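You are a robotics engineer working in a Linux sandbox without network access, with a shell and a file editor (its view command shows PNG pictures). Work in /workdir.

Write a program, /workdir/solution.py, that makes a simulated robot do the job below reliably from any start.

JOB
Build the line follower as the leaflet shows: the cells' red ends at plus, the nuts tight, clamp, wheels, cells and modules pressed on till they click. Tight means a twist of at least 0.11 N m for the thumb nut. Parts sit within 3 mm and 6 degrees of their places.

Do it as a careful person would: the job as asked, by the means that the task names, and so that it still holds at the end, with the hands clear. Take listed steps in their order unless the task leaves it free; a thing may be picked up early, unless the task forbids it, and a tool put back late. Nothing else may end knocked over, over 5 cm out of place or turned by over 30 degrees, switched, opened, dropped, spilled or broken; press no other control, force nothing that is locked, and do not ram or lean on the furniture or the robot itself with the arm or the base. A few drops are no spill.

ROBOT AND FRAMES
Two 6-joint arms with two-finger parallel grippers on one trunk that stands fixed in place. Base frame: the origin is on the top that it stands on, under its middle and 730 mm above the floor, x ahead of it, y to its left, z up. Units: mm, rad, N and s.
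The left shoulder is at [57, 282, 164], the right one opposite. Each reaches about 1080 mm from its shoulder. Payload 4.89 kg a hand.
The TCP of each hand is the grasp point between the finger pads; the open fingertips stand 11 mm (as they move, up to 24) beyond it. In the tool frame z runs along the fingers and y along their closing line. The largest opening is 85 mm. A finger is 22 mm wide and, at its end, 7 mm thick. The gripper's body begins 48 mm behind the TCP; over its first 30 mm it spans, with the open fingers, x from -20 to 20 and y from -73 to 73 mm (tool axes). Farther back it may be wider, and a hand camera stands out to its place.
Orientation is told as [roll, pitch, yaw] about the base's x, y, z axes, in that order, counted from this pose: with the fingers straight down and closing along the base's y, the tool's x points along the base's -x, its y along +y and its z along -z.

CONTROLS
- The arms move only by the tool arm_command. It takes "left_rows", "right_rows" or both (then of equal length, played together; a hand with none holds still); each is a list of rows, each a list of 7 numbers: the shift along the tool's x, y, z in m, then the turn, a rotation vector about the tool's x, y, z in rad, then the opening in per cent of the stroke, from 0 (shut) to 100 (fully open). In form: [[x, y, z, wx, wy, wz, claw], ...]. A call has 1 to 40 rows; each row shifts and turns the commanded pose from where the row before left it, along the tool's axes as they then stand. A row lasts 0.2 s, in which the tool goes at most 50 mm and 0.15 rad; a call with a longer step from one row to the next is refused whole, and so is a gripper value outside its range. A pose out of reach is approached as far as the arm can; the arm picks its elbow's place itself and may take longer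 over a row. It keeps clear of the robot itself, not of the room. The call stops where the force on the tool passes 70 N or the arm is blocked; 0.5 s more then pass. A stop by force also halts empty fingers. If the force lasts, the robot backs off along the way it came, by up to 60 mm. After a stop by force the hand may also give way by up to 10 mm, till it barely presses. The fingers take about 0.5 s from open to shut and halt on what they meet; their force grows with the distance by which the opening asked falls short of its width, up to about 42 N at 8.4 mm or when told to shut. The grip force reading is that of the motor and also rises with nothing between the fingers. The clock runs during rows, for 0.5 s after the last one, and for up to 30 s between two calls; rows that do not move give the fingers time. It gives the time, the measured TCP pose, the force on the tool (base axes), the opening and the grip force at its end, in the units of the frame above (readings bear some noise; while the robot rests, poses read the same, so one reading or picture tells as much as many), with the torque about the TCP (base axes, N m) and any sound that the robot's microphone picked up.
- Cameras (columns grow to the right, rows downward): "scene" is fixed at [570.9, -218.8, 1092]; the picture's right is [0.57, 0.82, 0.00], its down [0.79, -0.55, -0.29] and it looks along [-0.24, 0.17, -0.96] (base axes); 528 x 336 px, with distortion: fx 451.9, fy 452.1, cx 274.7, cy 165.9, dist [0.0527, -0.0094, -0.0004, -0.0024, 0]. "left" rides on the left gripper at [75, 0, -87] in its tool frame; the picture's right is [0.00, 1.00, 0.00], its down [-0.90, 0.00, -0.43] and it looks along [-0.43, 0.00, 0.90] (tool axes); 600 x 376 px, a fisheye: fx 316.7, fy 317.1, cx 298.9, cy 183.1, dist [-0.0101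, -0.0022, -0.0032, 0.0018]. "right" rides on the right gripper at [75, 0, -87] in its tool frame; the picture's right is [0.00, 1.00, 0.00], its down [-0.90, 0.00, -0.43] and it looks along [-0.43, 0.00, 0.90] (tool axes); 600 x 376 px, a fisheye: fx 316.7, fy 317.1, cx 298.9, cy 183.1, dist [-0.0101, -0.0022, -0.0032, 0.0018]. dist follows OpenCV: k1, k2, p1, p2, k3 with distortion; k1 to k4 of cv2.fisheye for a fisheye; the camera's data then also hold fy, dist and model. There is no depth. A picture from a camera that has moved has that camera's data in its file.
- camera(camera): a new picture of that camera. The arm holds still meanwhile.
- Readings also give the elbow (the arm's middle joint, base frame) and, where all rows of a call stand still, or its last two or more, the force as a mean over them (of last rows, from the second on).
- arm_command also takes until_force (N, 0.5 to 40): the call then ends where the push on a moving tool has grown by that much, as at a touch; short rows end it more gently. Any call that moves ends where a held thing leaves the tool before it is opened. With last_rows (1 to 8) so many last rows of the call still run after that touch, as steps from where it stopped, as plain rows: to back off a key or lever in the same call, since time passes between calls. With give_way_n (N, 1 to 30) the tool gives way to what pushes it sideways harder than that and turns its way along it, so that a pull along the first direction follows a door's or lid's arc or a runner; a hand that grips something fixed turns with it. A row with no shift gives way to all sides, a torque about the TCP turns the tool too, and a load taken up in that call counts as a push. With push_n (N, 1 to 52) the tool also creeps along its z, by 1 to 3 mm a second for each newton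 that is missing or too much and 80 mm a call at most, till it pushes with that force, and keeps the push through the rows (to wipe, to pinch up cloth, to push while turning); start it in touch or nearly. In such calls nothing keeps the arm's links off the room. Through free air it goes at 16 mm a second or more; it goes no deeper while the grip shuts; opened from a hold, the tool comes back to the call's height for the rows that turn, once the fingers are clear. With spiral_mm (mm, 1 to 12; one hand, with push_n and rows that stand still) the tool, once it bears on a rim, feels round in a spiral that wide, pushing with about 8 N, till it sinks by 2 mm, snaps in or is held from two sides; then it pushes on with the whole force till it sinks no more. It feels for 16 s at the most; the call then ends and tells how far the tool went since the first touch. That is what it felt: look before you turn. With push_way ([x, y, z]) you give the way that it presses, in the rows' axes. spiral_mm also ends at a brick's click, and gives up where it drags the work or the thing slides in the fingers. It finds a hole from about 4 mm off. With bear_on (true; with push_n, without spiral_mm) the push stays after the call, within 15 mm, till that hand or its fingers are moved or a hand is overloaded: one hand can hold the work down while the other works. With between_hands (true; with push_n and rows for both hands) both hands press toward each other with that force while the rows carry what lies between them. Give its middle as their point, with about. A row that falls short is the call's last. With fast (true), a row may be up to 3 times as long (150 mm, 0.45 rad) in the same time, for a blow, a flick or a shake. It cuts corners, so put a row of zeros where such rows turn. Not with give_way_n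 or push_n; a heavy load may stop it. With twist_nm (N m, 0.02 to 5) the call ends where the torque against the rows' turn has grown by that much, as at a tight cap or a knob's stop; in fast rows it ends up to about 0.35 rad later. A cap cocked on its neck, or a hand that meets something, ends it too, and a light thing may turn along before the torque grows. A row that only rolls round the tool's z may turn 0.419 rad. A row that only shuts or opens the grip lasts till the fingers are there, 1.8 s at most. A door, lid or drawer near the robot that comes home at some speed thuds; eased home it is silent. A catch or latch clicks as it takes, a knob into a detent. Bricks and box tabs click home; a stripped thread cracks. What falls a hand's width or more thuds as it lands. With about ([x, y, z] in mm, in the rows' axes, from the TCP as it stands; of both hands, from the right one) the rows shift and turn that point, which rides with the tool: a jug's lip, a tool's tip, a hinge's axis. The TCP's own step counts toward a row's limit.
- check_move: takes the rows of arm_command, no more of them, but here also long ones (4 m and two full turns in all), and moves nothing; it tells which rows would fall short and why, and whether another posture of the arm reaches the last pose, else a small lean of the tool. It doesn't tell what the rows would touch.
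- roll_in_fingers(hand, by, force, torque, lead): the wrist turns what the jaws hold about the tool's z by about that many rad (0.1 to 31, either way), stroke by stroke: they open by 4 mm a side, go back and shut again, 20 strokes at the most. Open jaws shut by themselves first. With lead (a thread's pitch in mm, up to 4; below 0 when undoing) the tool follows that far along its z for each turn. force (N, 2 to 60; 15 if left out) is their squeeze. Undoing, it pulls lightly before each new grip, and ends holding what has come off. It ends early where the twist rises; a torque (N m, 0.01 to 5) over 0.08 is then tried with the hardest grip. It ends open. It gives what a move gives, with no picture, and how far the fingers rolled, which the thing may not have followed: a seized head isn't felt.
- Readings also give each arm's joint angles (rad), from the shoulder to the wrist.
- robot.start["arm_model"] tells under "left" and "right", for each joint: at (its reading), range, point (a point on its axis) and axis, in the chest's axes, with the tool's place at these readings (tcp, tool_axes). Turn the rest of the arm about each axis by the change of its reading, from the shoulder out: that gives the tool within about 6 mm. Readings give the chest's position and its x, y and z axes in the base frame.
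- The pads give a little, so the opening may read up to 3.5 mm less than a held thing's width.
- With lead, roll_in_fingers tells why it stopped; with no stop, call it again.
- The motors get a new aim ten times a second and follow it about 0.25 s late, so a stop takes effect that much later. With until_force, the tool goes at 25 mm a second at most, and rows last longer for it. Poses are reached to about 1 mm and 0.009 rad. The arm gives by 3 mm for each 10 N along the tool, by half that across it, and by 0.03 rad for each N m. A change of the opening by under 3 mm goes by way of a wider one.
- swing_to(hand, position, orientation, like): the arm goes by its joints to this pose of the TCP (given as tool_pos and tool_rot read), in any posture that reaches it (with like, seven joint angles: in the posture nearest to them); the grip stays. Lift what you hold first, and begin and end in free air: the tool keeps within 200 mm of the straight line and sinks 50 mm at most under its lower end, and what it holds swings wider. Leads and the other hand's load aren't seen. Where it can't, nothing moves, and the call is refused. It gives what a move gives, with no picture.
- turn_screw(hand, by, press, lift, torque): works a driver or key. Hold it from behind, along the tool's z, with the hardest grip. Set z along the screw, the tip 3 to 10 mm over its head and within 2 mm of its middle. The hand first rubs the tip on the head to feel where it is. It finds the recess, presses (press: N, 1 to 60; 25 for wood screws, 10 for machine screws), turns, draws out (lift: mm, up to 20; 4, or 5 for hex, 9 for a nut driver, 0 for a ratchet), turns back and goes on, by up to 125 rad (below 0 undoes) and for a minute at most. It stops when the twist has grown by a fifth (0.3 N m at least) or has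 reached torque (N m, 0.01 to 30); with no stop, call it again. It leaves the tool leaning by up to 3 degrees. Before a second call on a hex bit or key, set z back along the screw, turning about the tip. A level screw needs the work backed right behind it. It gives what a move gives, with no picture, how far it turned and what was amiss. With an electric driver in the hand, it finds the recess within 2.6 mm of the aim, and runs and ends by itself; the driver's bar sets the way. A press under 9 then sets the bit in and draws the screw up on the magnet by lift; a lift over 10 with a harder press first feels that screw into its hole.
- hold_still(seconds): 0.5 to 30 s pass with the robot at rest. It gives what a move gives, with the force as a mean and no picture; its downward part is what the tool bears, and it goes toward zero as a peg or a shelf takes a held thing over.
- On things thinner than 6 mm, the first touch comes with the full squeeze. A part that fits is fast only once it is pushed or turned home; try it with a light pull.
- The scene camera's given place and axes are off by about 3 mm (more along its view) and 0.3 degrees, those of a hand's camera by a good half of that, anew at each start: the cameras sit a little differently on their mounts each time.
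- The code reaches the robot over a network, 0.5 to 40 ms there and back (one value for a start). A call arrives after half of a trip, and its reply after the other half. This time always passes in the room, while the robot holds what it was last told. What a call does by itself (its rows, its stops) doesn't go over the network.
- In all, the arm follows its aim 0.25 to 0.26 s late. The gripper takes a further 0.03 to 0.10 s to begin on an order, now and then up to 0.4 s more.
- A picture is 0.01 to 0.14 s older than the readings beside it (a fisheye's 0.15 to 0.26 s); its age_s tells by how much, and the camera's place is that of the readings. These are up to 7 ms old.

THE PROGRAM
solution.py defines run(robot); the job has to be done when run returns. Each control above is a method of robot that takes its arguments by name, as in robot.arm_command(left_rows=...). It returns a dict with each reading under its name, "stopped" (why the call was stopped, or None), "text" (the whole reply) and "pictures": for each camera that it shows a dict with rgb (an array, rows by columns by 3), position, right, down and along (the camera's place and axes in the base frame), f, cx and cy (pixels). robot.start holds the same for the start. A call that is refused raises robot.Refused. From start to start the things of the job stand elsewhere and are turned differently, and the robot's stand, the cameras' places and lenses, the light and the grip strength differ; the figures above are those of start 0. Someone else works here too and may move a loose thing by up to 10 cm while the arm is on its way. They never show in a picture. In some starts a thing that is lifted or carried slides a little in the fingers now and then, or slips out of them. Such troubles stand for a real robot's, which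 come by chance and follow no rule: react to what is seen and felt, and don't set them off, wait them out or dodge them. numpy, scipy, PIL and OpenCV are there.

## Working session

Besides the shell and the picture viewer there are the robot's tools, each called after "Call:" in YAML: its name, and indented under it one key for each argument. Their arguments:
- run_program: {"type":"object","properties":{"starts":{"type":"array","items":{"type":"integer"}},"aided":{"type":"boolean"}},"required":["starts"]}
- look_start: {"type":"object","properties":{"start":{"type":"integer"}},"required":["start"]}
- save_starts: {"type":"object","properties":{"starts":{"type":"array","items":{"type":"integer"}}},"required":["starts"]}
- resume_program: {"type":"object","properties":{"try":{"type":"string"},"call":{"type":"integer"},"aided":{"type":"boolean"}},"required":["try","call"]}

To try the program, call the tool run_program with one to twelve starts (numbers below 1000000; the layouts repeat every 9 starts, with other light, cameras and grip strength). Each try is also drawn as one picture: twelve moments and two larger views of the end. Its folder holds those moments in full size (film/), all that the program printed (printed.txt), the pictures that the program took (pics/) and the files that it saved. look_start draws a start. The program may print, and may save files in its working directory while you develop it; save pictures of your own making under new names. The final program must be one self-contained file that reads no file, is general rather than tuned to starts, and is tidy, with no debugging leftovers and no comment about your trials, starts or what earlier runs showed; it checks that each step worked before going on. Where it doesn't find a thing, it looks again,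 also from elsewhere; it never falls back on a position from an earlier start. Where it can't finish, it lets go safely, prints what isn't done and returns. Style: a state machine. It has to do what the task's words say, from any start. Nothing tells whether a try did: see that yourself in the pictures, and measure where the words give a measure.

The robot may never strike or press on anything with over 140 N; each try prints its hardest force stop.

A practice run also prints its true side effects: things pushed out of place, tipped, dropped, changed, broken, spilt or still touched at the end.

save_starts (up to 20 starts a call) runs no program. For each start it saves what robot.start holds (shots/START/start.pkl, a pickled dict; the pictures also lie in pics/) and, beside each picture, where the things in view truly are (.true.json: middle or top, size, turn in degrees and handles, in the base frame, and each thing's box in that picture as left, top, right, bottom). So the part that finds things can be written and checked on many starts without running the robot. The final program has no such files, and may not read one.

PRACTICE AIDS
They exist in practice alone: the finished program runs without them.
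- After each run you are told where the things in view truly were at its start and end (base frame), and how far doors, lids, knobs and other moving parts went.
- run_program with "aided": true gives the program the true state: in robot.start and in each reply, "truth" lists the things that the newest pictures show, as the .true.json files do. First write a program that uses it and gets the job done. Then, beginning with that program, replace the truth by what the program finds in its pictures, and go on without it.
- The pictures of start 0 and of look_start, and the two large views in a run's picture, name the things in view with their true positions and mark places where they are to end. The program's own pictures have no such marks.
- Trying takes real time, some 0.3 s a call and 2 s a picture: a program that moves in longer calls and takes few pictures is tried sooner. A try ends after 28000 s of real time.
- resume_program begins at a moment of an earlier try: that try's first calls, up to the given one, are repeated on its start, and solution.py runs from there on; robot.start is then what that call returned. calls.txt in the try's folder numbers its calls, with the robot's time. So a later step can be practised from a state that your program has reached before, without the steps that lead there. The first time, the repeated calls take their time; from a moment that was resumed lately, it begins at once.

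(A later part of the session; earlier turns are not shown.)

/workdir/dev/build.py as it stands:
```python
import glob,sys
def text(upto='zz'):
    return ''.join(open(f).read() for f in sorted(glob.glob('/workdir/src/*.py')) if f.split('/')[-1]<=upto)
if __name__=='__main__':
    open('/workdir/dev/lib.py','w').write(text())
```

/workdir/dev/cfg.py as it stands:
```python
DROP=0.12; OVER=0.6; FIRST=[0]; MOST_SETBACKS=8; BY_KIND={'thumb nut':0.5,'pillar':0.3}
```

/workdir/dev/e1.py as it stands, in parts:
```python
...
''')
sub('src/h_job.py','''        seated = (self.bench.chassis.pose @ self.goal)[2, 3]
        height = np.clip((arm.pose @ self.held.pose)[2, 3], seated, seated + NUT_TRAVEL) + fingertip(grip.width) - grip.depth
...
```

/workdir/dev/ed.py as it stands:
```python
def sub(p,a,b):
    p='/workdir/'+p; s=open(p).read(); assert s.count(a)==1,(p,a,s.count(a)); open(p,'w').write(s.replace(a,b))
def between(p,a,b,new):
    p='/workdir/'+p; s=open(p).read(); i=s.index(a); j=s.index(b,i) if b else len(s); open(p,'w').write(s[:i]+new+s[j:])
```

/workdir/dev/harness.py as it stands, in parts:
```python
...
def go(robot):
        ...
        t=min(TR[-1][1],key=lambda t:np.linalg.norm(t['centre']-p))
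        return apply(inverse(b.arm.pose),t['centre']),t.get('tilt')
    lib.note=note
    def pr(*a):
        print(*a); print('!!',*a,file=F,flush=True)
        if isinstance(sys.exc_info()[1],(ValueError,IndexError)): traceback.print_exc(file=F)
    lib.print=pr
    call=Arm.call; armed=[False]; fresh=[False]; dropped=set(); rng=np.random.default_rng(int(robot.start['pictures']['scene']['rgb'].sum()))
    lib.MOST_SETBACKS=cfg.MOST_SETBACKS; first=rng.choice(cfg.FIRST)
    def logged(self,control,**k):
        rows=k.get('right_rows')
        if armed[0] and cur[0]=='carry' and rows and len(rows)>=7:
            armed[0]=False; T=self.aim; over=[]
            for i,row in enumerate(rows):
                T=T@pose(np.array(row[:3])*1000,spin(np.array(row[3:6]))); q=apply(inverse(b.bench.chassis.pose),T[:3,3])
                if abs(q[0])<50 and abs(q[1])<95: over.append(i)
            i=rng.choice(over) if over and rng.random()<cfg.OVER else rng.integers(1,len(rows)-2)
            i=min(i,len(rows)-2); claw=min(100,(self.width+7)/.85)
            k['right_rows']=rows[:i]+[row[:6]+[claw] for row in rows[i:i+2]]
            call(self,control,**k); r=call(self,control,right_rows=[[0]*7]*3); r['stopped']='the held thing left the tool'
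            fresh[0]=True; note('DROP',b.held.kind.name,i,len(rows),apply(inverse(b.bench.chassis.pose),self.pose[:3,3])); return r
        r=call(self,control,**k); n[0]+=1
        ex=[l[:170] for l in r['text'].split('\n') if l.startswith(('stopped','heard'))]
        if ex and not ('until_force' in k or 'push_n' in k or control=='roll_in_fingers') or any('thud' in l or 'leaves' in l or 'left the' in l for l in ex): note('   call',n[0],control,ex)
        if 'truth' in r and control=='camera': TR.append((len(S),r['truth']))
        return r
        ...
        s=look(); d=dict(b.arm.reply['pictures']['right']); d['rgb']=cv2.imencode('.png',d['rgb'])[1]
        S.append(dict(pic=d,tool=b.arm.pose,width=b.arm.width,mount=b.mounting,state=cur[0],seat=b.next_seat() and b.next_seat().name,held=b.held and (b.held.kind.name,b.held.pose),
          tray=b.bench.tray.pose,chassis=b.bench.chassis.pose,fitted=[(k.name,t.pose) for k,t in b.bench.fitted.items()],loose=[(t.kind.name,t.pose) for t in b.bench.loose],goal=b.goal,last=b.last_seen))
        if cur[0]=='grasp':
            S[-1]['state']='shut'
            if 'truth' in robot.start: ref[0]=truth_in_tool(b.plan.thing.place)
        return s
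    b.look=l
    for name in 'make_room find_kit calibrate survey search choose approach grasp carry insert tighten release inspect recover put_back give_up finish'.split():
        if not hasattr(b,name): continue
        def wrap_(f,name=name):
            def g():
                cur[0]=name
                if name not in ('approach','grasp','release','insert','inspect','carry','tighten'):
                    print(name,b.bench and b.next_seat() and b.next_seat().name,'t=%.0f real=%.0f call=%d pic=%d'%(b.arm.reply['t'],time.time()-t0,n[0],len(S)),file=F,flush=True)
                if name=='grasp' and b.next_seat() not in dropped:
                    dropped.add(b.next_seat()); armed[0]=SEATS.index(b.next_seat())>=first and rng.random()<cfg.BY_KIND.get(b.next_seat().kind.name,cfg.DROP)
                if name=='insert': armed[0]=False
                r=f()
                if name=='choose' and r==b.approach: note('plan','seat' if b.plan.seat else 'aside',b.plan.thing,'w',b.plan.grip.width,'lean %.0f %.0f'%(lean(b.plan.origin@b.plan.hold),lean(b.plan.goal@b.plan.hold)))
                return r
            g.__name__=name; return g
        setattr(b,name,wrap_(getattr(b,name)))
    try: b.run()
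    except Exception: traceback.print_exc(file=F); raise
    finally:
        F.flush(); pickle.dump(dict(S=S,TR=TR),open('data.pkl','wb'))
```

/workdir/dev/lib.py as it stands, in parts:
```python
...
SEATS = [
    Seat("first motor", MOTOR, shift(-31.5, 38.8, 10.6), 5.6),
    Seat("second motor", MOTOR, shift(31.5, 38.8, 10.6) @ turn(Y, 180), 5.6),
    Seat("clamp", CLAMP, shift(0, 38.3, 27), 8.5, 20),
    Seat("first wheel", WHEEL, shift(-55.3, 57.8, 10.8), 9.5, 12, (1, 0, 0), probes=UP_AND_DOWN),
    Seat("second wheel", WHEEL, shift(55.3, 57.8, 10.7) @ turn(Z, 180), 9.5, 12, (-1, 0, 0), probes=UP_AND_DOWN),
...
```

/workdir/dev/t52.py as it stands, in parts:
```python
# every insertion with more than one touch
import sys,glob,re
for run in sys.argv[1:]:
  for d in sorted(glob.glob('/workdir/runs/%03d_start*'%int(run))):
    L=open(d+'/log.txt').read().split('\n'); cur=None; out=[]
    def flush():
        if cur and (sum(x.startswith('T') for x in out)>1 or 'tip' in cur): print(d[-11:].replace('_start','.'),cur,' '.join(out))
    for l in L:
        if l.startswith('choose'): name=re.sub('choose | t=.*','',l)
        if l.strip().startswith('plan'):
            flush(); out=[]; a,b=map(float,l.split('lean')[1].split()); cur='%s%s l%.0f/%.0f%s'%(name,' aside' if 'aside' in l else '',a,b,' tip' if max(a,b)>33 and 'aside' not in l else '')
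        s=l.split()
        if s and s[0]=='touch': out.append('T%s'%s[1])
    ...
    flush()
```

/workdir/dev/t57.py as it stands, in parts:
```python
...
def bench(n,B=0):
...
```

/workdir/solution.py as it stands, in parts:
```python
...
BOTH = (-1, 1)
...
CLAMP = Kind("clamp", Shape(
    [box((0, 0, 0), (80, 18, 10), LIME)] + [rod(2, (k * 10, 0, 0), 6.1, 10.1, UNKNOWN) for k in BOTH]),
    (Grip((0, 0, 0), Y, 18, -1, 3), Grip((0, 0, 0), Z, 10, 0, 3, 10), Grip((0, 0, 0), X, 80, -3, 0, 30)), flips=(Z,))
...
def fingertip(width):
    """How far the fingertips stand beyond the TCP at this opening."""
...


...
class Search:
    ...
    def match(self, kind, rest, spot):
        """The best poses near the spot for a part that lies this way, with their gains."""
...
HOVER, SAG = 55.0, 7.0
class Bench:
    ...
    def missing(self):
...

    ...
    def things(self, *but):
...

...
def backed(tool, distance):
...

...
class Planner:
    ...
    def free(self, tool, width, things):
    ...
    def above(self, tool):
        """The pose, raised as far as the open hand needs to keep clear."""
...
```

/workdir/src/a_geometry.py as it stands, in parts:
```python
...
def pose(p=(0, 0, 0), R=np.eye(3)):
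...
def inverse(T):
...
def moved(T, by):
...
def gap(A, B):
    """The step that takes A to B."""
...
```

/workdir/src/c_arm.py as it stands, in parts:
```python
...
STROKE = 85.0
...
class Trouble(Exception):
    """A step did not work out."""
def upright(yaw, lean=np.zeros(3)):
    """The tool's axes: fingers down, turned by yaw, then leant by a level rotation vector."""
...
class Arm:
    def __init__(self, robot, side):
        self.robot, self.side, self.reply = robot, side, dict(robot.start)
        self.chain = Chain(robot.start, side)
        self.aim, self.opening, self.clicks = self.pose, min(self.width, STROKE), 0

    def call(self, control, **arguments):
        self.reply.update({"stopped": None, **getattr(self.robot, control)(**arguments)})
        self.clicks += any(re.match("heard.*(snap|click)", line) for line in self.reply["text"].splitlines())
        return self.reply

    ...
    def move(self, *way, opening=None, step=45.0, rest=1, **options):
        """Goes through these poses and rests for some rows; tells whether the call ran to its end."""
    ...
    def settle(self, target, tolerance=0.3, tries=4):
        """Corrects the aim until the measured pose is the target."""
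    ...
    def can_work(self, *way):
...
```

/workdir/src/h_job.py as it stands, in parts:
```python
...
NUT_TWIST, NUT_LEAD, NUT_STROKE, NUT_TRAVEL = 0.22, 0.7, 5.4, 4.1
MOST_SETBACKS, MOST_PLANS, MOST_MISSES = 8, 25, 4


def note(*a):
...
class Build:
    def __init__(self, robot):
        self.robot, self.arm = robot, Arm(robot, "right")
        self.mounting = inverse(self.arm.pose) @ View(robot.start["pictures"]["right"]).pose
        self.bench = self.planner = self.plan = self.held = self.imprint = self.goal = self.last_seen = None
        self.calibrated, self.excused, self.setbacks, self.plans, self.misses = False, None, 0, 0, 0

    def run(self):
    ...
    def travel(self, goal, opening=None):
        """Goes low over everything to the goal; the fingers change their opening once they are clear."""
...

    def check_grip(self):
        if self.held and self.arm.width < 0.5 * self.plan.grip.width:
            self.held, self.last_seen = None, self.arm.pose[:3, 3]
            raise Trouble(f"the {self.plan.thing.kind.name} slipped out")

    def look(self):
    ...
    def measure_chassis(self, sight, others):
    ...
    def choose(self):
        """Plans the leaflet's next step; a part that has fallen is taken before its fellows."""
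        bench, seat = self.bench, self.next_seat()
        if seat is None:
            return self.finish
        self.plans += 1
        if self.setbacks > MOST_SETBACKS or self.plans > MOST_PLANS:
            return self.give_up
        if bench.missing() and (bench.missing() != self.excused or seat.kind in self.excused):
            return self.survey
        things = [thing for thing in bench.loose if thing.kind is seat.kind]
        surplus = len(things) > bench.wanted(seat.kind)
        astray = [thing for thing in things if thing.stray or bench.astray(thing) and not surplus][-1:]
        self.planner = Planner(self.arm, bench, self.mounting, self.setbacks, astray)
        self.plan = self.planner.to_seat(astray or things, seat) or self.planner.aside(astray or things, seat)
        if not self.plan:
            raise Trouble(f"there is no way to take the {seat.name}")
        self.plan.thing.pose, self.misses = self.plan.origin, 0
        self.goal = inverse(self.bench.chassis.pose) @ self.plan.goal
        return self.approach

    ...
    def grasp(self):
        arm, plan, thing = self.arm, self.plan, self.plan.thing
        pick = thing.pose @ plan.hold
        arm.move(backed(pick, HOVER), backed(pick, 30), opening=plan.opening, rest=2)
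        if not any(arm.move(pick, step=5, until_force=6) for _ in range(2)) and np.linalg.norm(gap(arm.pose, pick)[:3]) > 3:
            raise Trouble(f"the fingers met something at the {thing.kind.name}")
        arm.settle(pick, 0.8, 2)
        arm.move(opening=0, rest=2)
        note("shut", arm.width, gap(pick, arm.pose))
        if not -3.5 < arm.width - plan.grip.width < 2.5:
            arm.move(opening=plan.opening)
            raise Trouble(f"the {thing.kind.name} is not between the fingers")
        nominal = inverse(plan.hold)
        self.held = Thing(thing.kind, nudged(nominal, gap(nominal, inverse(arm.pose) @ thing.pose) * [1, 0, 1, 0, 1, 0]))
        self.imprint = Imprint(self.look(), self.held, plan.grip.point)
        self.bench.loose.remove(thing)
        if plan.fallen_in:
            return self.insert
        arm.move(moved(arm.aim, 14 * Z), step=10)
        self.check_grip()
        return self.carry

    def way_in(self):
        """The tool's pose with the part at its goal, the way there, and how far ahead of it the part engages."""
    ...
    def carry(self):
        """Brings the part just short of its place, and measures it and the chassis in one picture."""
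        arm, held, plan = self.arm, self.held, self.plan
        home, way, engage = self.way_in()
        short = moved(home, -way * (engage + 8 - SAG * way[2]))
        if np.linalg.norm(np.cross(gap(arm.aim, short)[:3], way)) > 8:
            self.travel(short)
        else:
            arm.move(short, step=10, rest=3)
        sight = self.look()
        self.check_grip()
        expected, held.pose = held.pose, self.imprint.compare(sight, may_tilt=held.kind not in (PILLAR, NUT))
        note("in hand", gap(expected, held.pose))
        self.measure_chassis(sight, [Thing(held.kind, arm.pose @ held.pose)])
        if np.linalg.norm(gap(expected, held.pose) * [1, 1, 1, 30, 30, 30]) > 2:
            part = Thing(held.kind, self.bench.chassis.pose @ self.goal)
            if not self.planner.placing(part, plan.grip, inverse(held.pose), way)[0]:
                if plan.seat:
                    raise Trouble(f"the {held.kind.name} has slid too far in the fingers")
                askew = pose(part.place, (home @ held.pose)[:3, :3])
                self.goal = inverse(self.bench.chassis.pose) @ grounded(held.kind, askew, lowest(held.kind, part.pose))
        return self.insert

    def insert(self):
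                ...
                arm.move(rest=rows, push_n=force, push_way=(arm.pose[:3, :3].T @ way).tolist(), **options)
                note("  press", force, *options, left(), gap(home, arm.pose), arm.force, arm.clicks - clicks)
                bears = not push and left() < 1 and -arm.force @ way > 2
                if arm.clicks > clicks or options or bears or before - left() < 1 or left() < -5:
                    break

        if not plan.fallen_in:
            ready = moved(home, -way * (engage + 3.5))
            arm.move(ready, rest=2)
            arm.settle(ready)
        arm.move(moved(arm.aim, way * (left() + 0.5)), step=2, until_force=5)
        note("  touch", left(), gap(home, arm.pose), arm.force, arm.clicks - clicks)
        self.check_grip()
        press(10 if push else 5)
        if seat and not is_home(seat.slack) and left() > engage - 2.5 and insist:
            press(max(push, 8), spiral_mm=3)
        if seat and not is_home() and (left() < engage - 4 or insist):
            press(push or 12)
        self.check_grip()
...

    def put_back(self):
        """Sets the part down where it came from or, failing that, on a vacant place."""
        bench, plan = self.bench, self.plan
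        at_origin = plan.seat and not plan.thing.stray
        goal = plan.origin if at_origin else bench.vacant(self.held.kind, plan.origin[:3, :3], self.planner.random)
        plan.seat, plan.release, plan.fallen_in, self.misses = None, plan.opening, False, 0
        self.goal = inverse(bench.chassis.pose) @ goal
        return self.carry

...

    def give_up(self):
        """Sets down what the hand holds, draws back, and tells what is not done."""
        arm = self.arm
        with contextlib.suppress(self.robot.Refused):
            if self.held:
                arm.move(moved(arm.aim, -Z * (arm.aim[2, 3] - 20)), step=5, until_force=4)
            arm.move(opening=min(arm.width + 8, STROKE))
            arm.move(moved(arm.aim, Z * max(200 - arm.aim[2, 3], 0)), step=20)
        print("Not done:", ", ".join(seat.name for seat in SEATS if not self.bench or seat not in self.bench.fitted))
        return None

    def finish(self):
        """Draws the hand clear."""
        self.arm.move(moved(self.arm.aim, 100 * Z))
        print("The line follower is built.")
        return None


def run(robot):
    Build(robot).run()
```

```bash
cd /workdir/dev; cat > e6.py <<'E'
from ed import *
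sub('src/c_arm.py','''        self.aim, self.opening, self.clicks = self.pose, min(self.width, STROKE), 0
''','''        self.aim, self.opening, self.clicks, self.pops = self.pose, min(self.width, STROKE), 0, 0
''')
sub('src/c_arm.py','''        self.clicks += any(re.match("heard.*(snap|click)", line) for line in self.reply["text"].splitlines())
''','''        sounds = " ".join(re.findall("^heard.*", self.reply["text"], re.MULTILINE))
        self.clicks += "snap" in sounds or "click" in sounds
        self.pops += "pop" in sounds
''')
sub('src/h_job.py','''MOST_SETBACKS, MOST_PLANS, MOST_MISSES = 8, 25, 4
''','''STRADDLE = 59.0
MOST_SETBACKS, MOST_PLANS, MOST_MISSES, MOST_MENDS = 8, 25, 4, 4
''')
sub('src/h_job.py','''        self.calibrated, self.excused, self.setbacks, self.plans, self.misses = False, None, 0, 0, 0
''','''        self.calibrated, self.excused = False, None
        self.setbacks = self.plans = self.misses = self.mends = 0
''')
sub('src/h_job.py','''        if seat is None:
            return self.finish
        self.plans += 1
        if self.setbacks > MOST_SETBACKS or self.plans > MOST_PLANS:
            return self.give_up
        if bench.missing() and (bench.missing() != self.excused or seat.kind in self.excused):
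            return self.survey
''','''        self.plans += 1
        if self.setbacks > MOST_SETBACKS or self.plans > MOST_PLANS:
            return self.give_up
        if bench.missing() and (bench.missing() != self.excused or seat.kind in self.excused):
            return self.survey
        if self.arm.pops and self.mends < MOST_MENDS and self.over_clamp() is not None:
            return self.mend
        if seat is None:
            return self.finish
''')
sub('src/h_job.py','''        """Brings the part just short of its place, and measures it and the chassis in one picture."""
        arm, held, plan = self.arm, self.held, self.plan
        home, way, engage = self.way_in()
        short = moved(home, -way * (engage + 8 - SAG * way[2]))
''','''        """Brings the part near its place, with room for it to have slid, and measures it and the chassis in one picture."""
        arm, held, plan = self.arm, self.held, self.plan
        home, way, engage = self.way_in()
        short = moved(home, (SAG + 8) * Z - way * engage - way * [22, 22, 0])
''')
sub('src/h_job.py','''            arm.move(ready, rest=2)
            arm.settle(ready)
''','''            self.feel_way(ready, f"the {self.held.kind.name} met something short of its place")
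            arm.settle(ready)
''')
sub('src/h_job.py','''        if not any(arm.move(pick, step=5, until_force=6) for _ in range(2)) and np.linalg.norm(gap(arm.pose, pick)[:3]) > 3:
            raise Trouble(f"the fingers met something at the {thing.kind.name}")
''','''        self.feel_way(pick, f"the fingers met something at the {thing.kind.name}")
''')
sub('src/h_job.py','''    def check_grip(self):
''','''    def feel_way(self, goal, complaint):
        """Goes slowly to the goal, and stops at a touch."""
        arm = self.arm
        if not any(arm.move(goal, step=5, until_force=6) for _ in range(2)) and np.linalg.norm(gap(arm.pose, goal)[:3]) > 3:
            self.check_grip()
            raise Trouble(complaint)

    def check_grip(self):
''')
sub('src/h_job.py','''    def put_back(self):
''','''    def over_clamp(self):
        """The pose with a fingertip on each end of the fitted clamp, either side of the deck; None if they cannot get there."""
        tools = [thing.pose @ pose(Z * (CLAMP.shape.half[0, 2] + fingertip(STRADDLE)), upright(k * np.pi / 2))
                 for thing in self.bench.assembly if thing.kind is CLAMP for k in BOTH]
        return next((tool for tool in tools if self.arm.can_work(tool, backed(tool, HOVER))
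                     and all(self.planner.free(backed(tool, d), STRADDLE, self.bench.things()) for d in (2, 12, 30))), None)

    def mend(self):
        """After a pop, presses the clamp home again: a knock on a wheel or a shaft levers it out of its catch."""
        arm, self.mends, self.last_seen = self.arm, self.mends + 1, self.bench.chassis.place
        tool = inverse(self.bench.chassis.pose) @ self.over_clamp()
        self.travel(self.planner.above(backed(self.bench.chassis.pose @ tool, 30)), STRADDLE)
        self.measure_chassis(self.look(), [])
        tool, clicks = self.bench.chassis.pose @ tool, arm.clicks
        arm.settle(backed(tool, 30), 0.8, 2)
        self.feel_way(backed(tool, 3), "the fingers met something over the clamp")
        for _ in range(3):
            if arm.clicks == clicks:
                arm.move(rest=4, push_n=20)
        note("  mend", gap(tool, arm.pose), arm.force, arm.clicks - clicks)
        arm.pops -= arm.clicks > clicks
        arm.move(backed(tool, 30), step=15, rest=2)
        return self.choose

    def put_back(self):
''')
sub('src/h_job.py','''        print("The line follower is built.")
''','''        print("Not done: a part has popped out of its catch" if self.arm.pops else "The line follower is built.")
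''')
sub('dev/harness.py',"""or any('thud' in l or""","""or any('pop' in l or 'crack' in l or 'thud' in l or""")
sub('dev/harness.py',"recover put_back give_up","recover mend put_back give_up")
sub('dev/harness.py',"""                if name=='insert': armed[0]=False
""","""                if name=='insert': armed[0]=False
                if name=='choose' and len(b.bench.fitted) in pops:
                    pops.remove(len(b.bench.fitted)); k=rng.choice([-1,1]) if len(b.bench.fitted)>4 else -1
                    T=next(T for T in [b.bench.chassis.pose@pose((k*58,57.8,38.7+fingertip(0)),upright(a)) for a in (-np.pi/2,np.pi/2)] if b.arm.can_work(T))
                    b.travel(backed(T,40),1.5); b.arm.move(backed(T,2),step=5,until_force=5); p0=b.arm.pops
                    for force in (10,14,18,22,26,30):
                        b.arm.move(rest=4,push_n=force); note('POPPING',force,b.arm.force,gap(T,b.arm.pose))
                        if b.arm.pops>p0: break
                    b.arm.move(backed(T,40),rest=2); b.look()
""")
sub('dev/harness.py',"""first=rng.choice(cfg.FIRST)
""","""first=rng.choice(cfg.FIRST); pops=[int(rng.choice(c)) for c in getattr(cfg,'POPS',[])]
""")
E
python e6.py; echo "DROP=0; OVER=0.6; FIRST=[0]; MOST_SETBACKS=8; BY_KIND={}; POPS=[[4,5],[12,13,17],[20]]" > cfg.py; python final.py stub; cd ..; cat solution.py; grep -n "half" src/a_geometry.py | head
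```

```text
import sys; sys.path.insert(0,'/workdir/dev')
import harness
def run(robot): harness.go(robot)
100:        self.half = np.array([s[2] for s in solids], float) / 2
103:        self.radius = (self.half * self.radial).max(1)
104:        self.low, self.high = (self.centre - self.half).min(0), (self.centre + self.half).max(0)
112:        for i, (axis, half) in enumerate(zip(self.axis, self.half)):
117:                    n = int(min(2 * half[a] / spacing, 4 + half[a] / 2))
121:                    n = int(np.clip(2 * np.pi * half[b] / spacing, 12, 60))
122:                    radii = [1, self.bore[i] / half[b]] if self.bore[i] else [1]
134:            n = int(self.half[i] @ A)
143:        return self.centre[solid] + self.half[solid] * place
150:        span = [np.outer(1 / np.abs(rays[:, a]), self.half[:, a]) for a in range(3)]
```

```bash
cd /workdir/dev; cat > e7.py <<'E'
from ed import *
between('src/h_job.py','    def give_up(self):','def run(robot)','''    def give_up(self):
        """Sets down what the hand holds, and draws back."""
        arm = self.arm
        with contextlib.suppress(self.robot.Refused):
            if self.held:
                arm.move(moved(arm.aim, -Z * (arm.aim[2, 3] - 20)), step=5, until_force=4)
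            arm.move(opening=min(arm.width + 8, STROKE))
            arm.move(moved(arm.aim, Z * max(200 - arm.aim[2, 3], 0)), step=20)
        return self.report

    def finish(self):
        """Draws the hand clear."""
        self.arm.move(moved(self.arm.aim, 100 * Z))
        return self.report

    def report(self):
        undone = [seat.name for seat in SEATS if not self.bench or seat not in self.bench.fitted]
        undone += ["a part that has popped out of its catch"] * (self.arm.pops > 0)
        print("Not done: " + ", ".join(undone) if undone else "The line follower is built.")
        return None


''')
E
python e7.py; python final.py stub; python -c "import lib"
```

```text
(no output)
```

Call:
run_program:
  starts: [45,46,73,75]
  aided: true

```text
start 45: the program ran to its end; ended at 1194 s after 723 calls; force stops 0; side effects: none; picture: runs/037_start45/film.png
truly, at the start (base frame, mm): drive motor middle [203.0, -171.0, 20.0], turned 135.0 degrees; drive motor middle [482.0, 108.0, 20.0], turned 135.0 degrees; top deck middle [81.0, -209.0, 17.0], turned 45.0 degrees; deck pillar middle [173.0, -350.0, 27.0], turned 45.0 degrees; deck pillar middle [210.0, -313.0, 27.0], turned 45.0 degrees; deck pillar middle [247.0, -276.0, 27.0], turned 45.0 degrees; deck pillar middle [284.0, -240.0, 27.0], turned 45.0 degrees; motor clamp middle [468.0, 281.0, 14.0], turned 45.0 degrees; drive wheel middle [125.0, -100.0, 37.0], turned 135.0 degrees; drive wheel middle [411.0, 186.0, 37.0], turned 135.0 degrees; robot cell middle [508.0, 242.0, 18.0], turned 45.0 degrees; robot cell middle [547.0, 203.0, 18.0], turned -135.0 degrees; line sensor middle [336.0, -187.0, 15.0], turned 45.0 degrees; thumb nut middle [562.0,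 18.0, 16.0], turned 45.0 degrees; thumb nut middle [599.0, 54.0, 16.0], turned 45.0 degrees; thumb nut middle [636.0, 91.0, 16.0], turned 45.0 degrees
truly, at the end (base frame, mm): drive motor middle [279.0, -24.0, 39.0], turned 135.0 degrees; drive motor middle [334.0, 32.0, 39.0], turned 135.0 degrees; top deck middle [328.0, -17.0, 71.0], turned 45.0 degrees; deck pillar middle [404.0, -45.0, 46.0], turned 50.0 degrees; deck pillar middle [357.0, -94.0, 46.0], turned 20.0 degrees; deck pillar middle [300.0, 59.0, 46.0], turned -156.0 degrees; motor clamp middle [307.0, 4.0, 56.0], turned 45.0 degrees; drive wheel middle [253.0, -22.0, 39.0], turned 135.0 degrees; drive wheel middle [332.0, 58.0, 39.0], turned 135.0 degrees; robot cell middle [344.0, -33.0, 40.0], turned 46.0 degrees; robot cell middle [366.0, -55.0, 39.0], turned 45.0 degrees; line sensor middle [398.0, -86.0, 34.0], turned 45.0 degrees; thumb nut middle [357.0, -94.0, 75.0], turned 9.0 degrees; thumb nut middle [300.0, 59.0, 75.0], turned 18.0 degrees; thumb nut middle [405.0, -45.0, 75.0], turned 7.0 degrees; thumb nut middle [252.0, 10.0, 75.0], turned 29.0 degrees
The line follower is built.

start 46: the program ran to its end; ended at 1270 s after 760 calls; force stops 0; side effects: none; picture: runs/037_start46/film.png
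truly, at the start (base frame, mm): drive motor middle [203.0, -171.0, 20.0], turned 135.0 degrees; drive motor middle [482.0, 108.0, 20.0], turned 135.0 degrees; top deck middle [81.0, -209.0, 17.0], turned 45.0 degrees; deck pillar middle [173.0, -350.0, 27.0], turned 45.0 degrees; deck pillar middle [210.0, -313.0, 27.0], turned 45.0 degrees; deck pillar middle [247.0, -276.0, 27.0], turned 45.0 degrees; deck pillar middle [284.0, -240.0, 27.0], turned 45.0 degrees; motor clamp middle [468.0, 281.0, 14.0], turned 45.0 degrees; drive wheel middle [125.0, -100.0, 37.0], turned 135.0 degrees; drive wheel middle [411.0, 186.0, 37.0], turned 135.0 degrees; robot cell middle [508.0, 242.0, 18.0], turned 45.0 degrees; robot cell middle [547.0, 203.0, 18.0], turned -135.0 degrees; line sensor middle [336.0, -187.0, 15.0], turned 45.0 degrees; thumb nut middle [562.0, 18.0, 16.0], turned 45.0 degrees; thumb nut middle [599.0, 54.0, 16.0], turned 45.0 degrees; thumb nut middle [636.0, 91.0, 16.0], turned 45.0 degrees
truly, at the end (base frame, mm): drive motor middle [279.0, -24.0, 39.0], turned 135.0 degrees; drive motor middle [335.0, 32.0, 39.0], turned 135.0 degrees; top deck middle [328.0, -18.0, 71.0], turned 45.0 degrees; deck pillar middle [404.0, -46.0, 46.0], turned 74.0 degrees; deck pillar middle [356.0, -94.0, 46.0], turned 42.0 degrees; deck pillar middle [300.0, 59.0, 46.0], turned -158.0 degrees; deck pillar middle [252.0, 11.0, 46.0], turned 62.0 degrees; motor clamp middle [307.0, 4.0, 56.0], turned 45.0 degrees; drive wheel middle [253.0, -22.0, 39.0], turned 135.0 degrees; drive wheel middle [333.0, 58.0, 39.0], turned 135.0 degrees; robot cell middle [344.0, -33.0, 39.0], turned 45.0 degrees; robot cell middle [366.0, -55.0, 40.0], turned 45.0 degrees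; line sensor middle [398.0, -87.0, 34.0], turned 45.0 degrees; thumb nut middle [357.0, -94.0, 75.0], turned 4.0 degrees; thumb nut middle [405.0, -46.0, 75.0], turned 3.0 degrees; thumb nut middle [300.0, 59.0, 75.0], turned 35.0 degrees
The line follower is built.

start 73: the program ran to its end; ended at 1236 s after 727 calls; force stops 0; side effects: none; picture: runs/037_start73/film.png
truly, at the start (base frame, mm): drive motor middle [203.0, -171.0, 20.0], turned 135.0 degrees; drive motor middle [482.0, 108.0, 20.0], turned 135.0 degrees; top deck middle [81.0, -209.0, 17.0], turned 45.0 degrees; deck pillar middle [173.0, -350.0, 27.0], turned 45.0 degrees; deck pillar middle [210.0, -313.0, 27.0], turned 45.0 degrees; deck pillar middle [247.0, -276.0, 27.0], turned 45.0 degrees; deck pillar middle [284.0, -240.0, 27.0], turned 45.0 degrees; motor clamp middle [468.0, 281.0, 14.0], turned 45.0 degrees; drive wheel middle [125.0, -100.0, 37.0], turned 135.0 degrees; drive wheel middle [411.0, 186.0, 37.0], turned 135.0 degrees; robot cell middle [508.0, 242.0, 18.0], turned 45.0 degrees; robot cell middle [547.0, 203.0, 18.0], turned -135.0 degrees; line sensor middle [336.0, -187.0, 15.0], turned 45.0 degrees; thumb nut middle [562.0, 18.0, 16.0], turned 45.0 degrees; thumb nut middle [599.0, 54.0, 16.0], turned 45.0 degrees; thumb nut middle [636.0, 91.0, 16.0], turned 45.0 degrees
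truly, at the end (base frame, mm): drive motor middle [279.0, -25.0, 39.0], turned 136.0 degrees; drive motor middle [335.0, 31.0, 39.0], turned 136.0 degrees; top deck middle [328.0, -18.0, 71.0], turned 46.0 degrees; deck pillar middle [405.0, -45.0, 46.0], turned 51.0 degrees; deck pillar middle [358.0, -94.0, 46.0], turned 23.0 degrees; motor clamp middle [307.0, 3.0, 56.0], turned 46.0 degrees; drive wheel middle [253.0, -23.0, 39.0], turned 135.0 degrees; drive wheel middle [333.0, 57.0, 39.0], turned 136.0 degrees; robot cell middle [344.0, -33.0, 39.0], turned 46.0 degrees; robot cell middle [366.0, -55.0, 39.0], turned 46.0 degrees; line sensor middle [398.0, -87.0, 34.0], turned 46.0 degrees; thumb nut middle [358.0, -94.0, 75.0], turned 13.0 degrees; thumb nut middle [252.0, 10.0, 75.0], turned 43.0 degrees; thumb nut middle [405.0, -45.0, 75.0], turned 21.0 degrees; thumb nut middle [299.0, 58.0, 75.0], turned 38.0 degrees; robot controller middle [328.0, -18.0, 79.0], turned 46.0 degrees
carry: the cell slipped out
The line follower is built.

start 75: the program ran to its end; ended at 1174 s after 686 calls; force stops 0; side effects: none; picture: runs/037_start75/film.png
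truly, at the start (base frame, mm): drive motor middle [203.0, -171.0, 20.0], turned 135.0 degrees; drive motor middle [482.0, 108.0, 20.0], turned 135.0 degrees; top deck middle [81.0, -209.0, 17.0], turned 45.0 degrees; deck pillar middle [173.0, -350.0, 27.0], turned 45.0 degrees; deck pillar middle [210.0, -313.0, 27.0], turned 45.0 degrees; deck pillar middle [247.0, -276.0, 27.0], turned 45.0 degrees; deck pillar middle [284.0, -240.0, 27.0], turned 45.0 degrees; motor clamp middle [468.0, 281.0, 14.0], turned 45.0 degrees; drive wheel middle [125.0, -100.0, 37.0], turned 135.0 degrees; drive wheel middle [411.0, 186.0, 37.0], turned 135.0 degrees; robot cell middle [508.0, 242.0, 18.0], turned 45.0 degrees; robot cell middle [547.0, 203.0, 18.0], turned -135.0 degrees; line sensor middle [336.0, -187.0, 15.0], turned 45.0 degrees; thumb nut middle [562.0, 18.0, 16.0], turned 45.0 degrees; thumb nut middle [599.0, 54.0, 16.0], turned 45.0 degrees; thumb nut middle [636.0, 91.0, 16.0], turned 45.0 degrees
truly, at the end (base frame, mm): drive motor middle [279.0, -23.0, 39.0], turned 135.0 degrees; drive motor middle [335.0, 32.0, 39.0], turned 135.0 degrees; top deck middle [329.0, -17.0, 71.0], turned 45.0 degrees; deck pillar middle [405.0, -46.0, 46.0], turned 67.0 degrees; deck pillar middle [357.0, -94.0, 46.0], turned 27.0 degrees; motor clamp middle [308.0, 4.0, 56.0], turned 44.0 degrees; drive wheel middle [253.0, -21.0, 39.0], turned 135.0 degrees; drive wheel middle [334.0, 58.0, 39.0], turned 135.0 degrees; robot cell middle [344.0, -33.0, 39.0], turned 45.0 degrees; robot cell middle [366.0, -55.0, 39.0], turned 45.0 degrees; line sensor middle [398.0, -87.0, 34.0], turned 45.0 degrees; thumb nut middle [253.0, 11.0, 75.0], turned -20.0 degrees;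 thumb nut middle [357.0, -94.0, 75.0], turned 15.0 degrees; thumb nut middle [301.0, 59.0, 75.0], turned 22.0 degrees; thumb nut middle [405.0, -46.0, 75.0], turned 10.0 degrees; robot controller middle [329.0, -17.0, 79.0], turned 45.0 degrees
The line follower is built.
```

```bash
cd /workdir; for s in 45 46 73 75; do echo == $s; grep -n -E "POPPING|pop|mend|!!" runs/037_start$s/log.txt | cut -c1-150; done; python dev/t52.py 037 | tail -20
```

```text
== 45
84:     call 144 arm_command ['heard: pop']
85:  POPPING 10 [2.2 2.6 9.3] [-0.3 0.1 -2.1 0.2 -0.0 -0.2]
86:mend line sensor t=211 real=196 call=146 pic=35
88:    mend [0.1 -0.8 -0.7 0.1 -0.1 -0.1] [-0.5 -1.1 17.9] 1
174:  POPPING 10 [-1.8 -2.6 9.9] [-0.6 -0.3 -1.9 -0.0 0.4 0.0]
175:  POPPING 14 [-2.6 -3.0 14.3] [-0.7 -0.2 -2.0 0.0 0.3 0.0]
176:  POPPING 18 [-4.6 -4.4 19.2] [-0.8 -0.1 -2.2 0.0 0.3 0.0]
177:     call 322 arm_command ['heard: pop']
178:  POPPING 22 [-5.0 -6.2 21.8] [-0.8 -0.4 -2.5 0.0 0.2 -0.1]
179:mend top deck t=478 real=415 call=324 pic=66
181:    mend [1.1 2.2 -0.3 -0.2 0.0 0.0] [-1.3 -1.8 19.9] 1
279:     call 701 arm_command ['heard: pop']
280:  POPPING 10 [1.4 2.2 9.2] [1.1 1.3 -2.4 0.1 -0.2 -0.1]
281:mend None t=1185 real=1122 call=703 pic=101
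283:    mend [0.6 0.9 -0.3 -0.1 0.1 -0.2] [-2.1 -0.7 19.8] 1
288:!! The line follower is built.
== 46
81:  POPPING 10 [-3.1 -2.9 10.6] [-1.3 -0.4 -1.8 0.1 0.2 -0.2]
82:  POPPING 14 [-6.1 -4.1 11.7] [-1.1 -0.3 -1.9 0.0 0.4 -0.3]
83:  POPPING 18 [-6.9 -4.2 17.0] [-1.3 -0.4 -2.1 0.1 0.3 -0.3]
84:  POPPING 22 [-7.4 -5.0 20.1] [-1.2 -0.3 -2.2 0.1 0.3 -0.3]
85:  POPPING 26 [-9.2 -5.5 25.5] [-1.5 -0.2 -2.3 0.1 0.4 -0.4]
86:  POPPING 30 [-9.6 -7.4 27.9] [-1.6 -0.2 -2.4 0.1 0.4 -0.4]
87:     call 151 arm_command ['heard: pop']
89:mend second wheel t=229 real=212 call=152 pic=39
91:    mend [0.4 -0.4 -0.6 -0.2 0.2 -0.2] [-1.8 -0.1 19.1] 1
185:     call 338 arm_command ['heard: pop']
186:  POPPING 10 [1.4 1.4 9.3] [1.7 1.2 -2.5 0.4 -0.2 0.1]
187:mend top deck t=520 real=450 call=340 pic=74
189:    mend [1.8 0.5 -0.7 -0.2 0.2 -0.3] [-1.8 -0.2 20.0] 1
291:     call 731 arm_command ['heard: pop']
292:  POPPING 10 [-3.2 -4.2 9.7] [1.4 -1.1 -2.0 -0.0 -0.0 -0.1]
293:mend None t=1260 real=1173 call=733 pic=110
295:    mend [0.0 0.1 -0.7 -0.2 0.2 0.1] [-1.6 -1.1 18.6] 1
300:!! The line follower is built.
== 73
79:  POPPING 10 [-2.7 -4.7 9.9] [0.3 -0.2 -1.0 0.0 0.4 -0.4]
80:  POPPING 14 [-3.3 -3.4 14.1] [-0.1 -0.5 -1.4 0.1 0.3 -0.3]
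81:  POPPING 18 [-5.2 -5.6 17.4] [-0.1 -0.2 -1.5 0.0 0.4 -0.4]
82:  POPPING 22 [-6.7 -5.1 21.0] [-0.2 0.1 -1.3 0.2 0.6 -0.4]
83:  POPPING 26 [-9.0 -6.1 26.2] [-0.3 -0.1 -1.5 0.2 0.6 -0.4]
84:  POPPING 30 [-9.1 -8.2 29.0] [-0.2 -0.0 -1.5 0.2 0.6 -0.4]
85:     call 141 arm_command ['heard: pop']
87:mend second wheel t=205 real=198 call=142 pic=33
89:    mend [1.3 -0.1 -0.1 -0.0 -0.0 0.1] [-2.1 -0.9 18.0] 1
135:!! carry: the cell slipped out
216:  POPPING 10 [-2.8 -2.6 10.3] [-0.2 -1.4 -1.3 -0.2 -0.1 -0.1]
217:     call 355 arm_command ['heard: pop']
218:  POPPING 14 [-5.6 -2.8 13.0] [-0.3 -1.8 -1.6 -0.1 0.1 -0.0]
219:mend top deck t=542 real=477 call=357 pic=76
221:    mend [0.9 -0.6 0.1 0.1 0.2 0.2] [-1.0 -0.5 16.9] 1
319:     call 699 arm_command ['heard: pop']
320:  POPPING 10 [2.6 3.4 8.4] [1.1 1.5 -1.7 0.1 -0.1 -0.1]
321:mend None t=1226 real=1168 call=701 pic=111
323:    mend [0.3 1.7 0.2 -0.2 0.2 -0.0] [-2.2 -2.6 18.8] 1
328:!! The line follower is built.
== 75
82:  POPPING 10 [-3.6 -3.2 9.1] [-0.8 -0.8 -1.2 -0.0 0.2 -0.1]
83:  POPPING 14 [-4.6 -4.9 13.7] [-0.9 -0.5 -1.5 -0.0 0.2 -0.1]
84:  POPPING 18 [-6.4 -3.8 18.4] [-0.8 -0.5 -1.7 0.0 0.2 -0.1]
85:     call 142 arm_command ['heard: pop']
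86:  POPPING 22 [-7.3 -4.9 20.1] [-1.0 -0.6 -2.0 0.1 0.3 -0.1]
87:mend line sensor t=208 real=194 call=144 pic=35
89:    mend [0.4 0.5 2.2 -0.1 -0.1 -0.1] [-1.3 -2.8 25.5] 1
238:     call 586 arm_command ['heard: pop']
239:  POPPING 10 [1.2 2.2 9.0] [1.0 0.3 -1.7 0.4 -0.1 -0.1]
240:mend sonar t=1056 real=995 call=588 pic=87
242:    mend [0.5 0.8 0.6 -0.0 -0.2 -0.2] [-3.3 -2.2 21.3] 1
281:     call 664 arm_command ['heard: pop']
282:  POPPING 10 [-3.5 -4.2 9.4] [-0.7 -0.2 -1.2 -0.1 -0.1 0.1]
283:mend None t=1165 real=1105 call=666 pic=102
285:    mend [0.6 1.3 0.2 0.1 0.1 -0.0] [-1.1 -0.5 19.9] 1
290:!! The line follower is built.
037.46 first motor l10/10 T6.3 p6.2 T-0.2 p-0.2
037.46 sonar l0/0 T6.2 p5.9 T3.1 p-0.4!
037.73 first motor l0/0 T4.5 p4.4 T-0.4 p-0.5
037.75 top deck l20/20 T9.7 p9.7 T-0.1 p-0.6
```

```bash
cd /workdir; grep -c "forgot" runs/0*/log.txt | grep -v ":0" | wc -l; ls runs/0*/log.txt | wc -l; grep -h "forgot" runs/03[0-7]*/log.txt | cut -c1-100 | head -20; for s in 45 46 73 75; do grep -A12 "choose .* wheel" runs/037_start$s/log.txt | grep -E "imprint|in hand|chassis|touch|press" | cut -c1-110; done | head -60
```

```text
20
98
  forgot top deck(-89.8 -205.1 16.2 | 0 -0 0) s0.99 p0.45 e0.11 g-1546
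  forgot line sensor(205.7 -370.1 15.2 | 0 0 -0) s1.00 p0.00 e0.00 g-8579
  forgot motor(410.0 -263.9 19.7 | 180 0 180) s1.00 p0.00 e0.00 g-7758
  forgot pillar(-147.1 -135.1 15.7 | -180 -89 -136) s1.00 p0.09 e0.09 g-2516
  forgot motor(131.5 -264.2 19.7 | -0 -0 0) s1.00 p0.00 e0.00 g-10279
  forgot thumb nut(410.1 -384.7 15.9 | -0 -0 0) s1.00 p0.00 e0.00 g-2769
  forgot motor(130.9 -264.0 19.6 | 0 -0 -0) s1.00 p0.00 e0.00 g-10335
  forgot controller(538.7 -302.1 19.9 | -0 -0 88) s1.00 p0.63 e0.29 g-64
  forgot thumb nut(200.5 -261.2 16.5 | 0 0 -58) s1.00 p0.00 e0.00 g-3943
  forgot top deck(-89.9 -205.0 16.5 | 0 -0 0) s1.00 p0.43 e0.04 g-6743
  forgot clamp(210.1 -233.7 17.7 | 90 -0 102) s1.00 p0.00 e0.00 g-7575
  forgot clamp(176.1 -276.4 18.0 | 90 1 99) s1.00 p0.00 e0.00 g-7520
  forgot thumb nut(461.8 -384.6 15.9 | -0 -0 -0) s1.00 p0.00 e0.00 g-4019
  forgot motor(30.9 -264.2 20.0 | -0 0 -0) s1.00 p0.00 e0.00 g-10474
  imprint 0.95 0.95 0.94
  in hand [0.0 0.0 0.0 0.0 0.0 0.0]
  chassis [0.6 -0.4 0.0 0.0 0.0 0.2] s0.16 p0.87 e0.82 g9149
    touch 4.8 [-4.8 1.3 -0.7 0.1 -0.4 0.0] [0.1 -0.2 0.2] 0
    press 10 -0.1 [0.1 1.7 0.3 0.1 -0.2 -0.1] [-8.4 -0.5 4.4] 1
  chassis [-0.1 0.6 -0.0 0.0 -0.0 -0.6] s0.53 p0.84 e0.84 g34088
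  imprint 1.02 1.02 1.01
  in hand [0.0 0.0 0.0 0.0 0.0 0.0]
  chassis [-0.1 0.3 -0.0 0.0 -0.0 0.1] s0.39 p0.87 e0.77 g74387
    touch -0.6 [-0.6 -0.2 0.2 -0.1 -0.3 0.1] [3.3 2.1 -1.5] 1
    press 10 -1.1 [-1.1 -0.4 0.8 -0.0 -0.6 0.2] [9.4 3.9 -0.5] 1
  chassis [-0.7 -0.4 -0.0 0.0 -0.0 0.4] s0.70 p0.86 e0.83 g77124
  imprint 0.89 0.89 0.88
  in hand [0.0 0.0 0.0 0.0 0.0 0.0]
  chassis [0.7 -0.4 -0.0 0.0 0.0 0.3] s0.17 p0.91 e0.79 g9823
    touch 6.4 [-6.4 0.1 -0.8 0.1 0.1 0.1] [1.4 -1.1 -0.2] 0
    press 10 0.6 [-0.6 0.2 -0.3 0.3 0.2 0.1] [-4.6 3.3 3.6] 1
  chassis [-0.4 -0.2 0.0 0.0 -0.0 -0.3] s0.53 p0.86 e0.86 g32974
  chassis [-0.2 -0.3 0.0 0.0 -0.0 -0.3] s0.68 p0.79 e0.82 g49870
  imprint 1.00 1.00 0.99
  in hand [0.0 0.0 0.0 0.0 0.0 0.0]
  chassis [-0.1 1.0 -0.0 0.0 -0.0 -0.1] s0.41 p0.88 e0.78 g78429
    touch 0.7 [0.8 0.9 -0.5 0.0 0.1 0.1] [0.2 0.4 -0.2] 0
    press 10 -1.9 [-1.9 1.4 0.2 -0.0 -0.5 0.4] [9.8 1.3 1.4] 1
  chassis [-1.0 -0.2 -0.0 0.0 -0.0 1.1] s0.71 p0.89 e0.86 g79109
  imprint 0.88 0.88 0.87
  in hand [0.0 0.0 0.0 0.0 0.0 0.0]
  chassis [0.8 -0.4 0.0 0.0 0.0 -0.0] s0.16 p0.86 e0.81 g8627
    touch 0.8 [-0.8 0.2 0.3 0.1 -0.1 0.1] [-1.9 -0.5 -0.7] 1
    press 10 0.1 [-0.1 0.6 0.4 0.1 0.2 -0.2] [-7.3 1.6 1.1] 1
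  chassis [-0.0 0.0 -0.0 0.0 -0.0 -0.3] s0.53 p0.85 e0.87 g33425
  chassis [0.0 0.5 0.0 0.0 -0.0 -0.1] s0.68 p0.76 e0.82 g49981
  imprint 1.01 1.01 1.00
  in hand [0.0 0.0 0.0 0.0 0.0 0.0]
  chassis [-0.1 0.4 -0.0 0.0 -0.0 -0.0] s0.43 p0.83 e0.75 g72825
    touch -0.2 [-0.2 -0.3 -0.0 -0.3 -0.2 -0.3] [3.3 0.9 0.1] 1
    press 10 -1.1 [-1.1 -0.1 0.2 -0.2 -0.7 0.3] [10.2 2.8 -0.3] 1
  chassis [-0.8 -0.3 -0.0 0.0 -0.0 0.5] s0.70 p0.86 e0.83 g74577
  imprint 0.91 0.91 0.90
  in hand [0.0 0.0 0.0 0.0 0.0 0.0]
  chassis [1.5 0.1 0.0 0.0 0.0 0.1] s0.16 p0.88 e0.77 g8688
    touch 1.5 [-1.5 -0.2 0.6 0.3 0.1 0.1] [-0.3 0.8 -0.6] 1
    press 10 0.5 [-0.5 0.1 0.8 0.2 0.7 -0.2] [-10.0 0.4 3.2] 1
  chassis [-0.9 -0.1 -0.0 0.0 -0.0 -0.4] s0.53 p0.86 e0.85 g34863
  imprint 0.98 0.98 0.97
  in hand [0.0 0.0 0.0 0.0 0.0 0.0]
  chassis [-0.2 0.3 -0.0 0.0 -0.0 0.1] s0.41 p0.88 e0.80 g76258
    touch -1.0 [-1.0 -0.2 -0.2 -0.0 -0.4 0.1] [2.8 1.3 0.0] 1
    press 10 -1.4 [-1.4 0.5 0.5 -0.1 -0.9 0.5] [9.4 1.1 -0.3] 1
  chassis [-0.9 0.1 -0.0 0.0 -0.0 0.7] s0.70 p0.86 e0.85 g77907
```

```bash
cd /workdir; for d in runs/03[3-6]_start*; do grep -A7 "choose first wheel" $d/log.txt | grep -E "chassis" | head -1| cut -c1-110; done | head -12; cd dev; python - <<'E'
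from ed import *
sub('src/h_job.py','''        tool = inverse(self.bench.chassis.pose) @ self.over_clamp()
''','''        print("mend: a catch has let go with a pop")
        tool = inverse(self.bench.chassis.pose) @ self.over_clamp()
''')
E
python final.py; cd ..; sed -n 1,40p solution.py
```

```text
  chassis [0.1 -0.4 0.0 0.0 0.0 -0.3] s0.18 p0.85 e0.71 g10581
  chassis [0.3 -0.5 0.0 0.0 0.0 -0.4] s0.15 p0.94 e0.75 g9772
  chassis [0.3 -0.5 0.0 0.0 0.0 -0.3] s0.19 p0.88 e0.70 g11588
  chassis [0.7 0.3 0.0 0.0 0.0 -0.5] s0.17 p0.93 e0.79 g10451
  chassis [0.5 -0.6 0.0 0.0 0.0 -0.4] s0.15 p0.89 e0.72 g10335
  chassis [0.6 -0.1 0.0 0.0 0.0 -0.3] s0.17 p0.93 e0.69 g11280
  chassis [-0.2 -0.2 0.0 0.0 0.0 -0.3] s0.18 p0.90 e0.60 g11269
  chassis [0.8 -0.1 0.0 0.0 0.0 -0.7] s0.17 p0.93 e0.77 g11769
  chassis [0.8 -0.1 0.0 0.0 0.0 -0.4] s0.16 p0.92 e0.72 g10536
  chassis [0.1 -0.1 0.0 0.0 0.0 -0.2] s0.16 p0.93 e0.67 g10954
  chassis [0.2 0.0 -0.0 0.0 -0.0 -0.6] s0.18 p0.86 e0.69 g11130
  chassis [0.4 -0.9 0.0 0.0 0.0 -0.6] s0.17 p0.98 e0.65 g11229
1844 lines; longest 133
"""Builds the line follower kit with the right arm and its hand camera."""

import collections
import contextlib
import functools
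import itertools
import re
from dataclasses import dataclass

import cv2
import numpy as np
from scipy.ndimage import gaussian_filter
from scipy.spatial.transform import Rotation

# ------------------------------------------------------------------------------------------------
# Poses are 4 x 4 matrices in mm.
# ------------------------------------------------------------------------------------------------

X, Y, Z = np.eye(3)


def unit(v):
    return v / (np.linalg.norm(v, axis=-1, keepdims=True) + 1e-12)


def combinations(*values):
    return np.array(list(itertools.product(*values)), float)


def spin(vector):
    return cv2.Rodrigues(np.asarray(vector, float))[0]


def spin_vector(R):
    return Rotation.from_matrix(R).as_rotvec()


def pose(p=(0, 0, 0), R=np.eye(3)):
    T = np.eye(4)
    T[:3, :3], T[:3, 3] = R, p
grep: runs/033_start56/log.txt: No such file or directory
```

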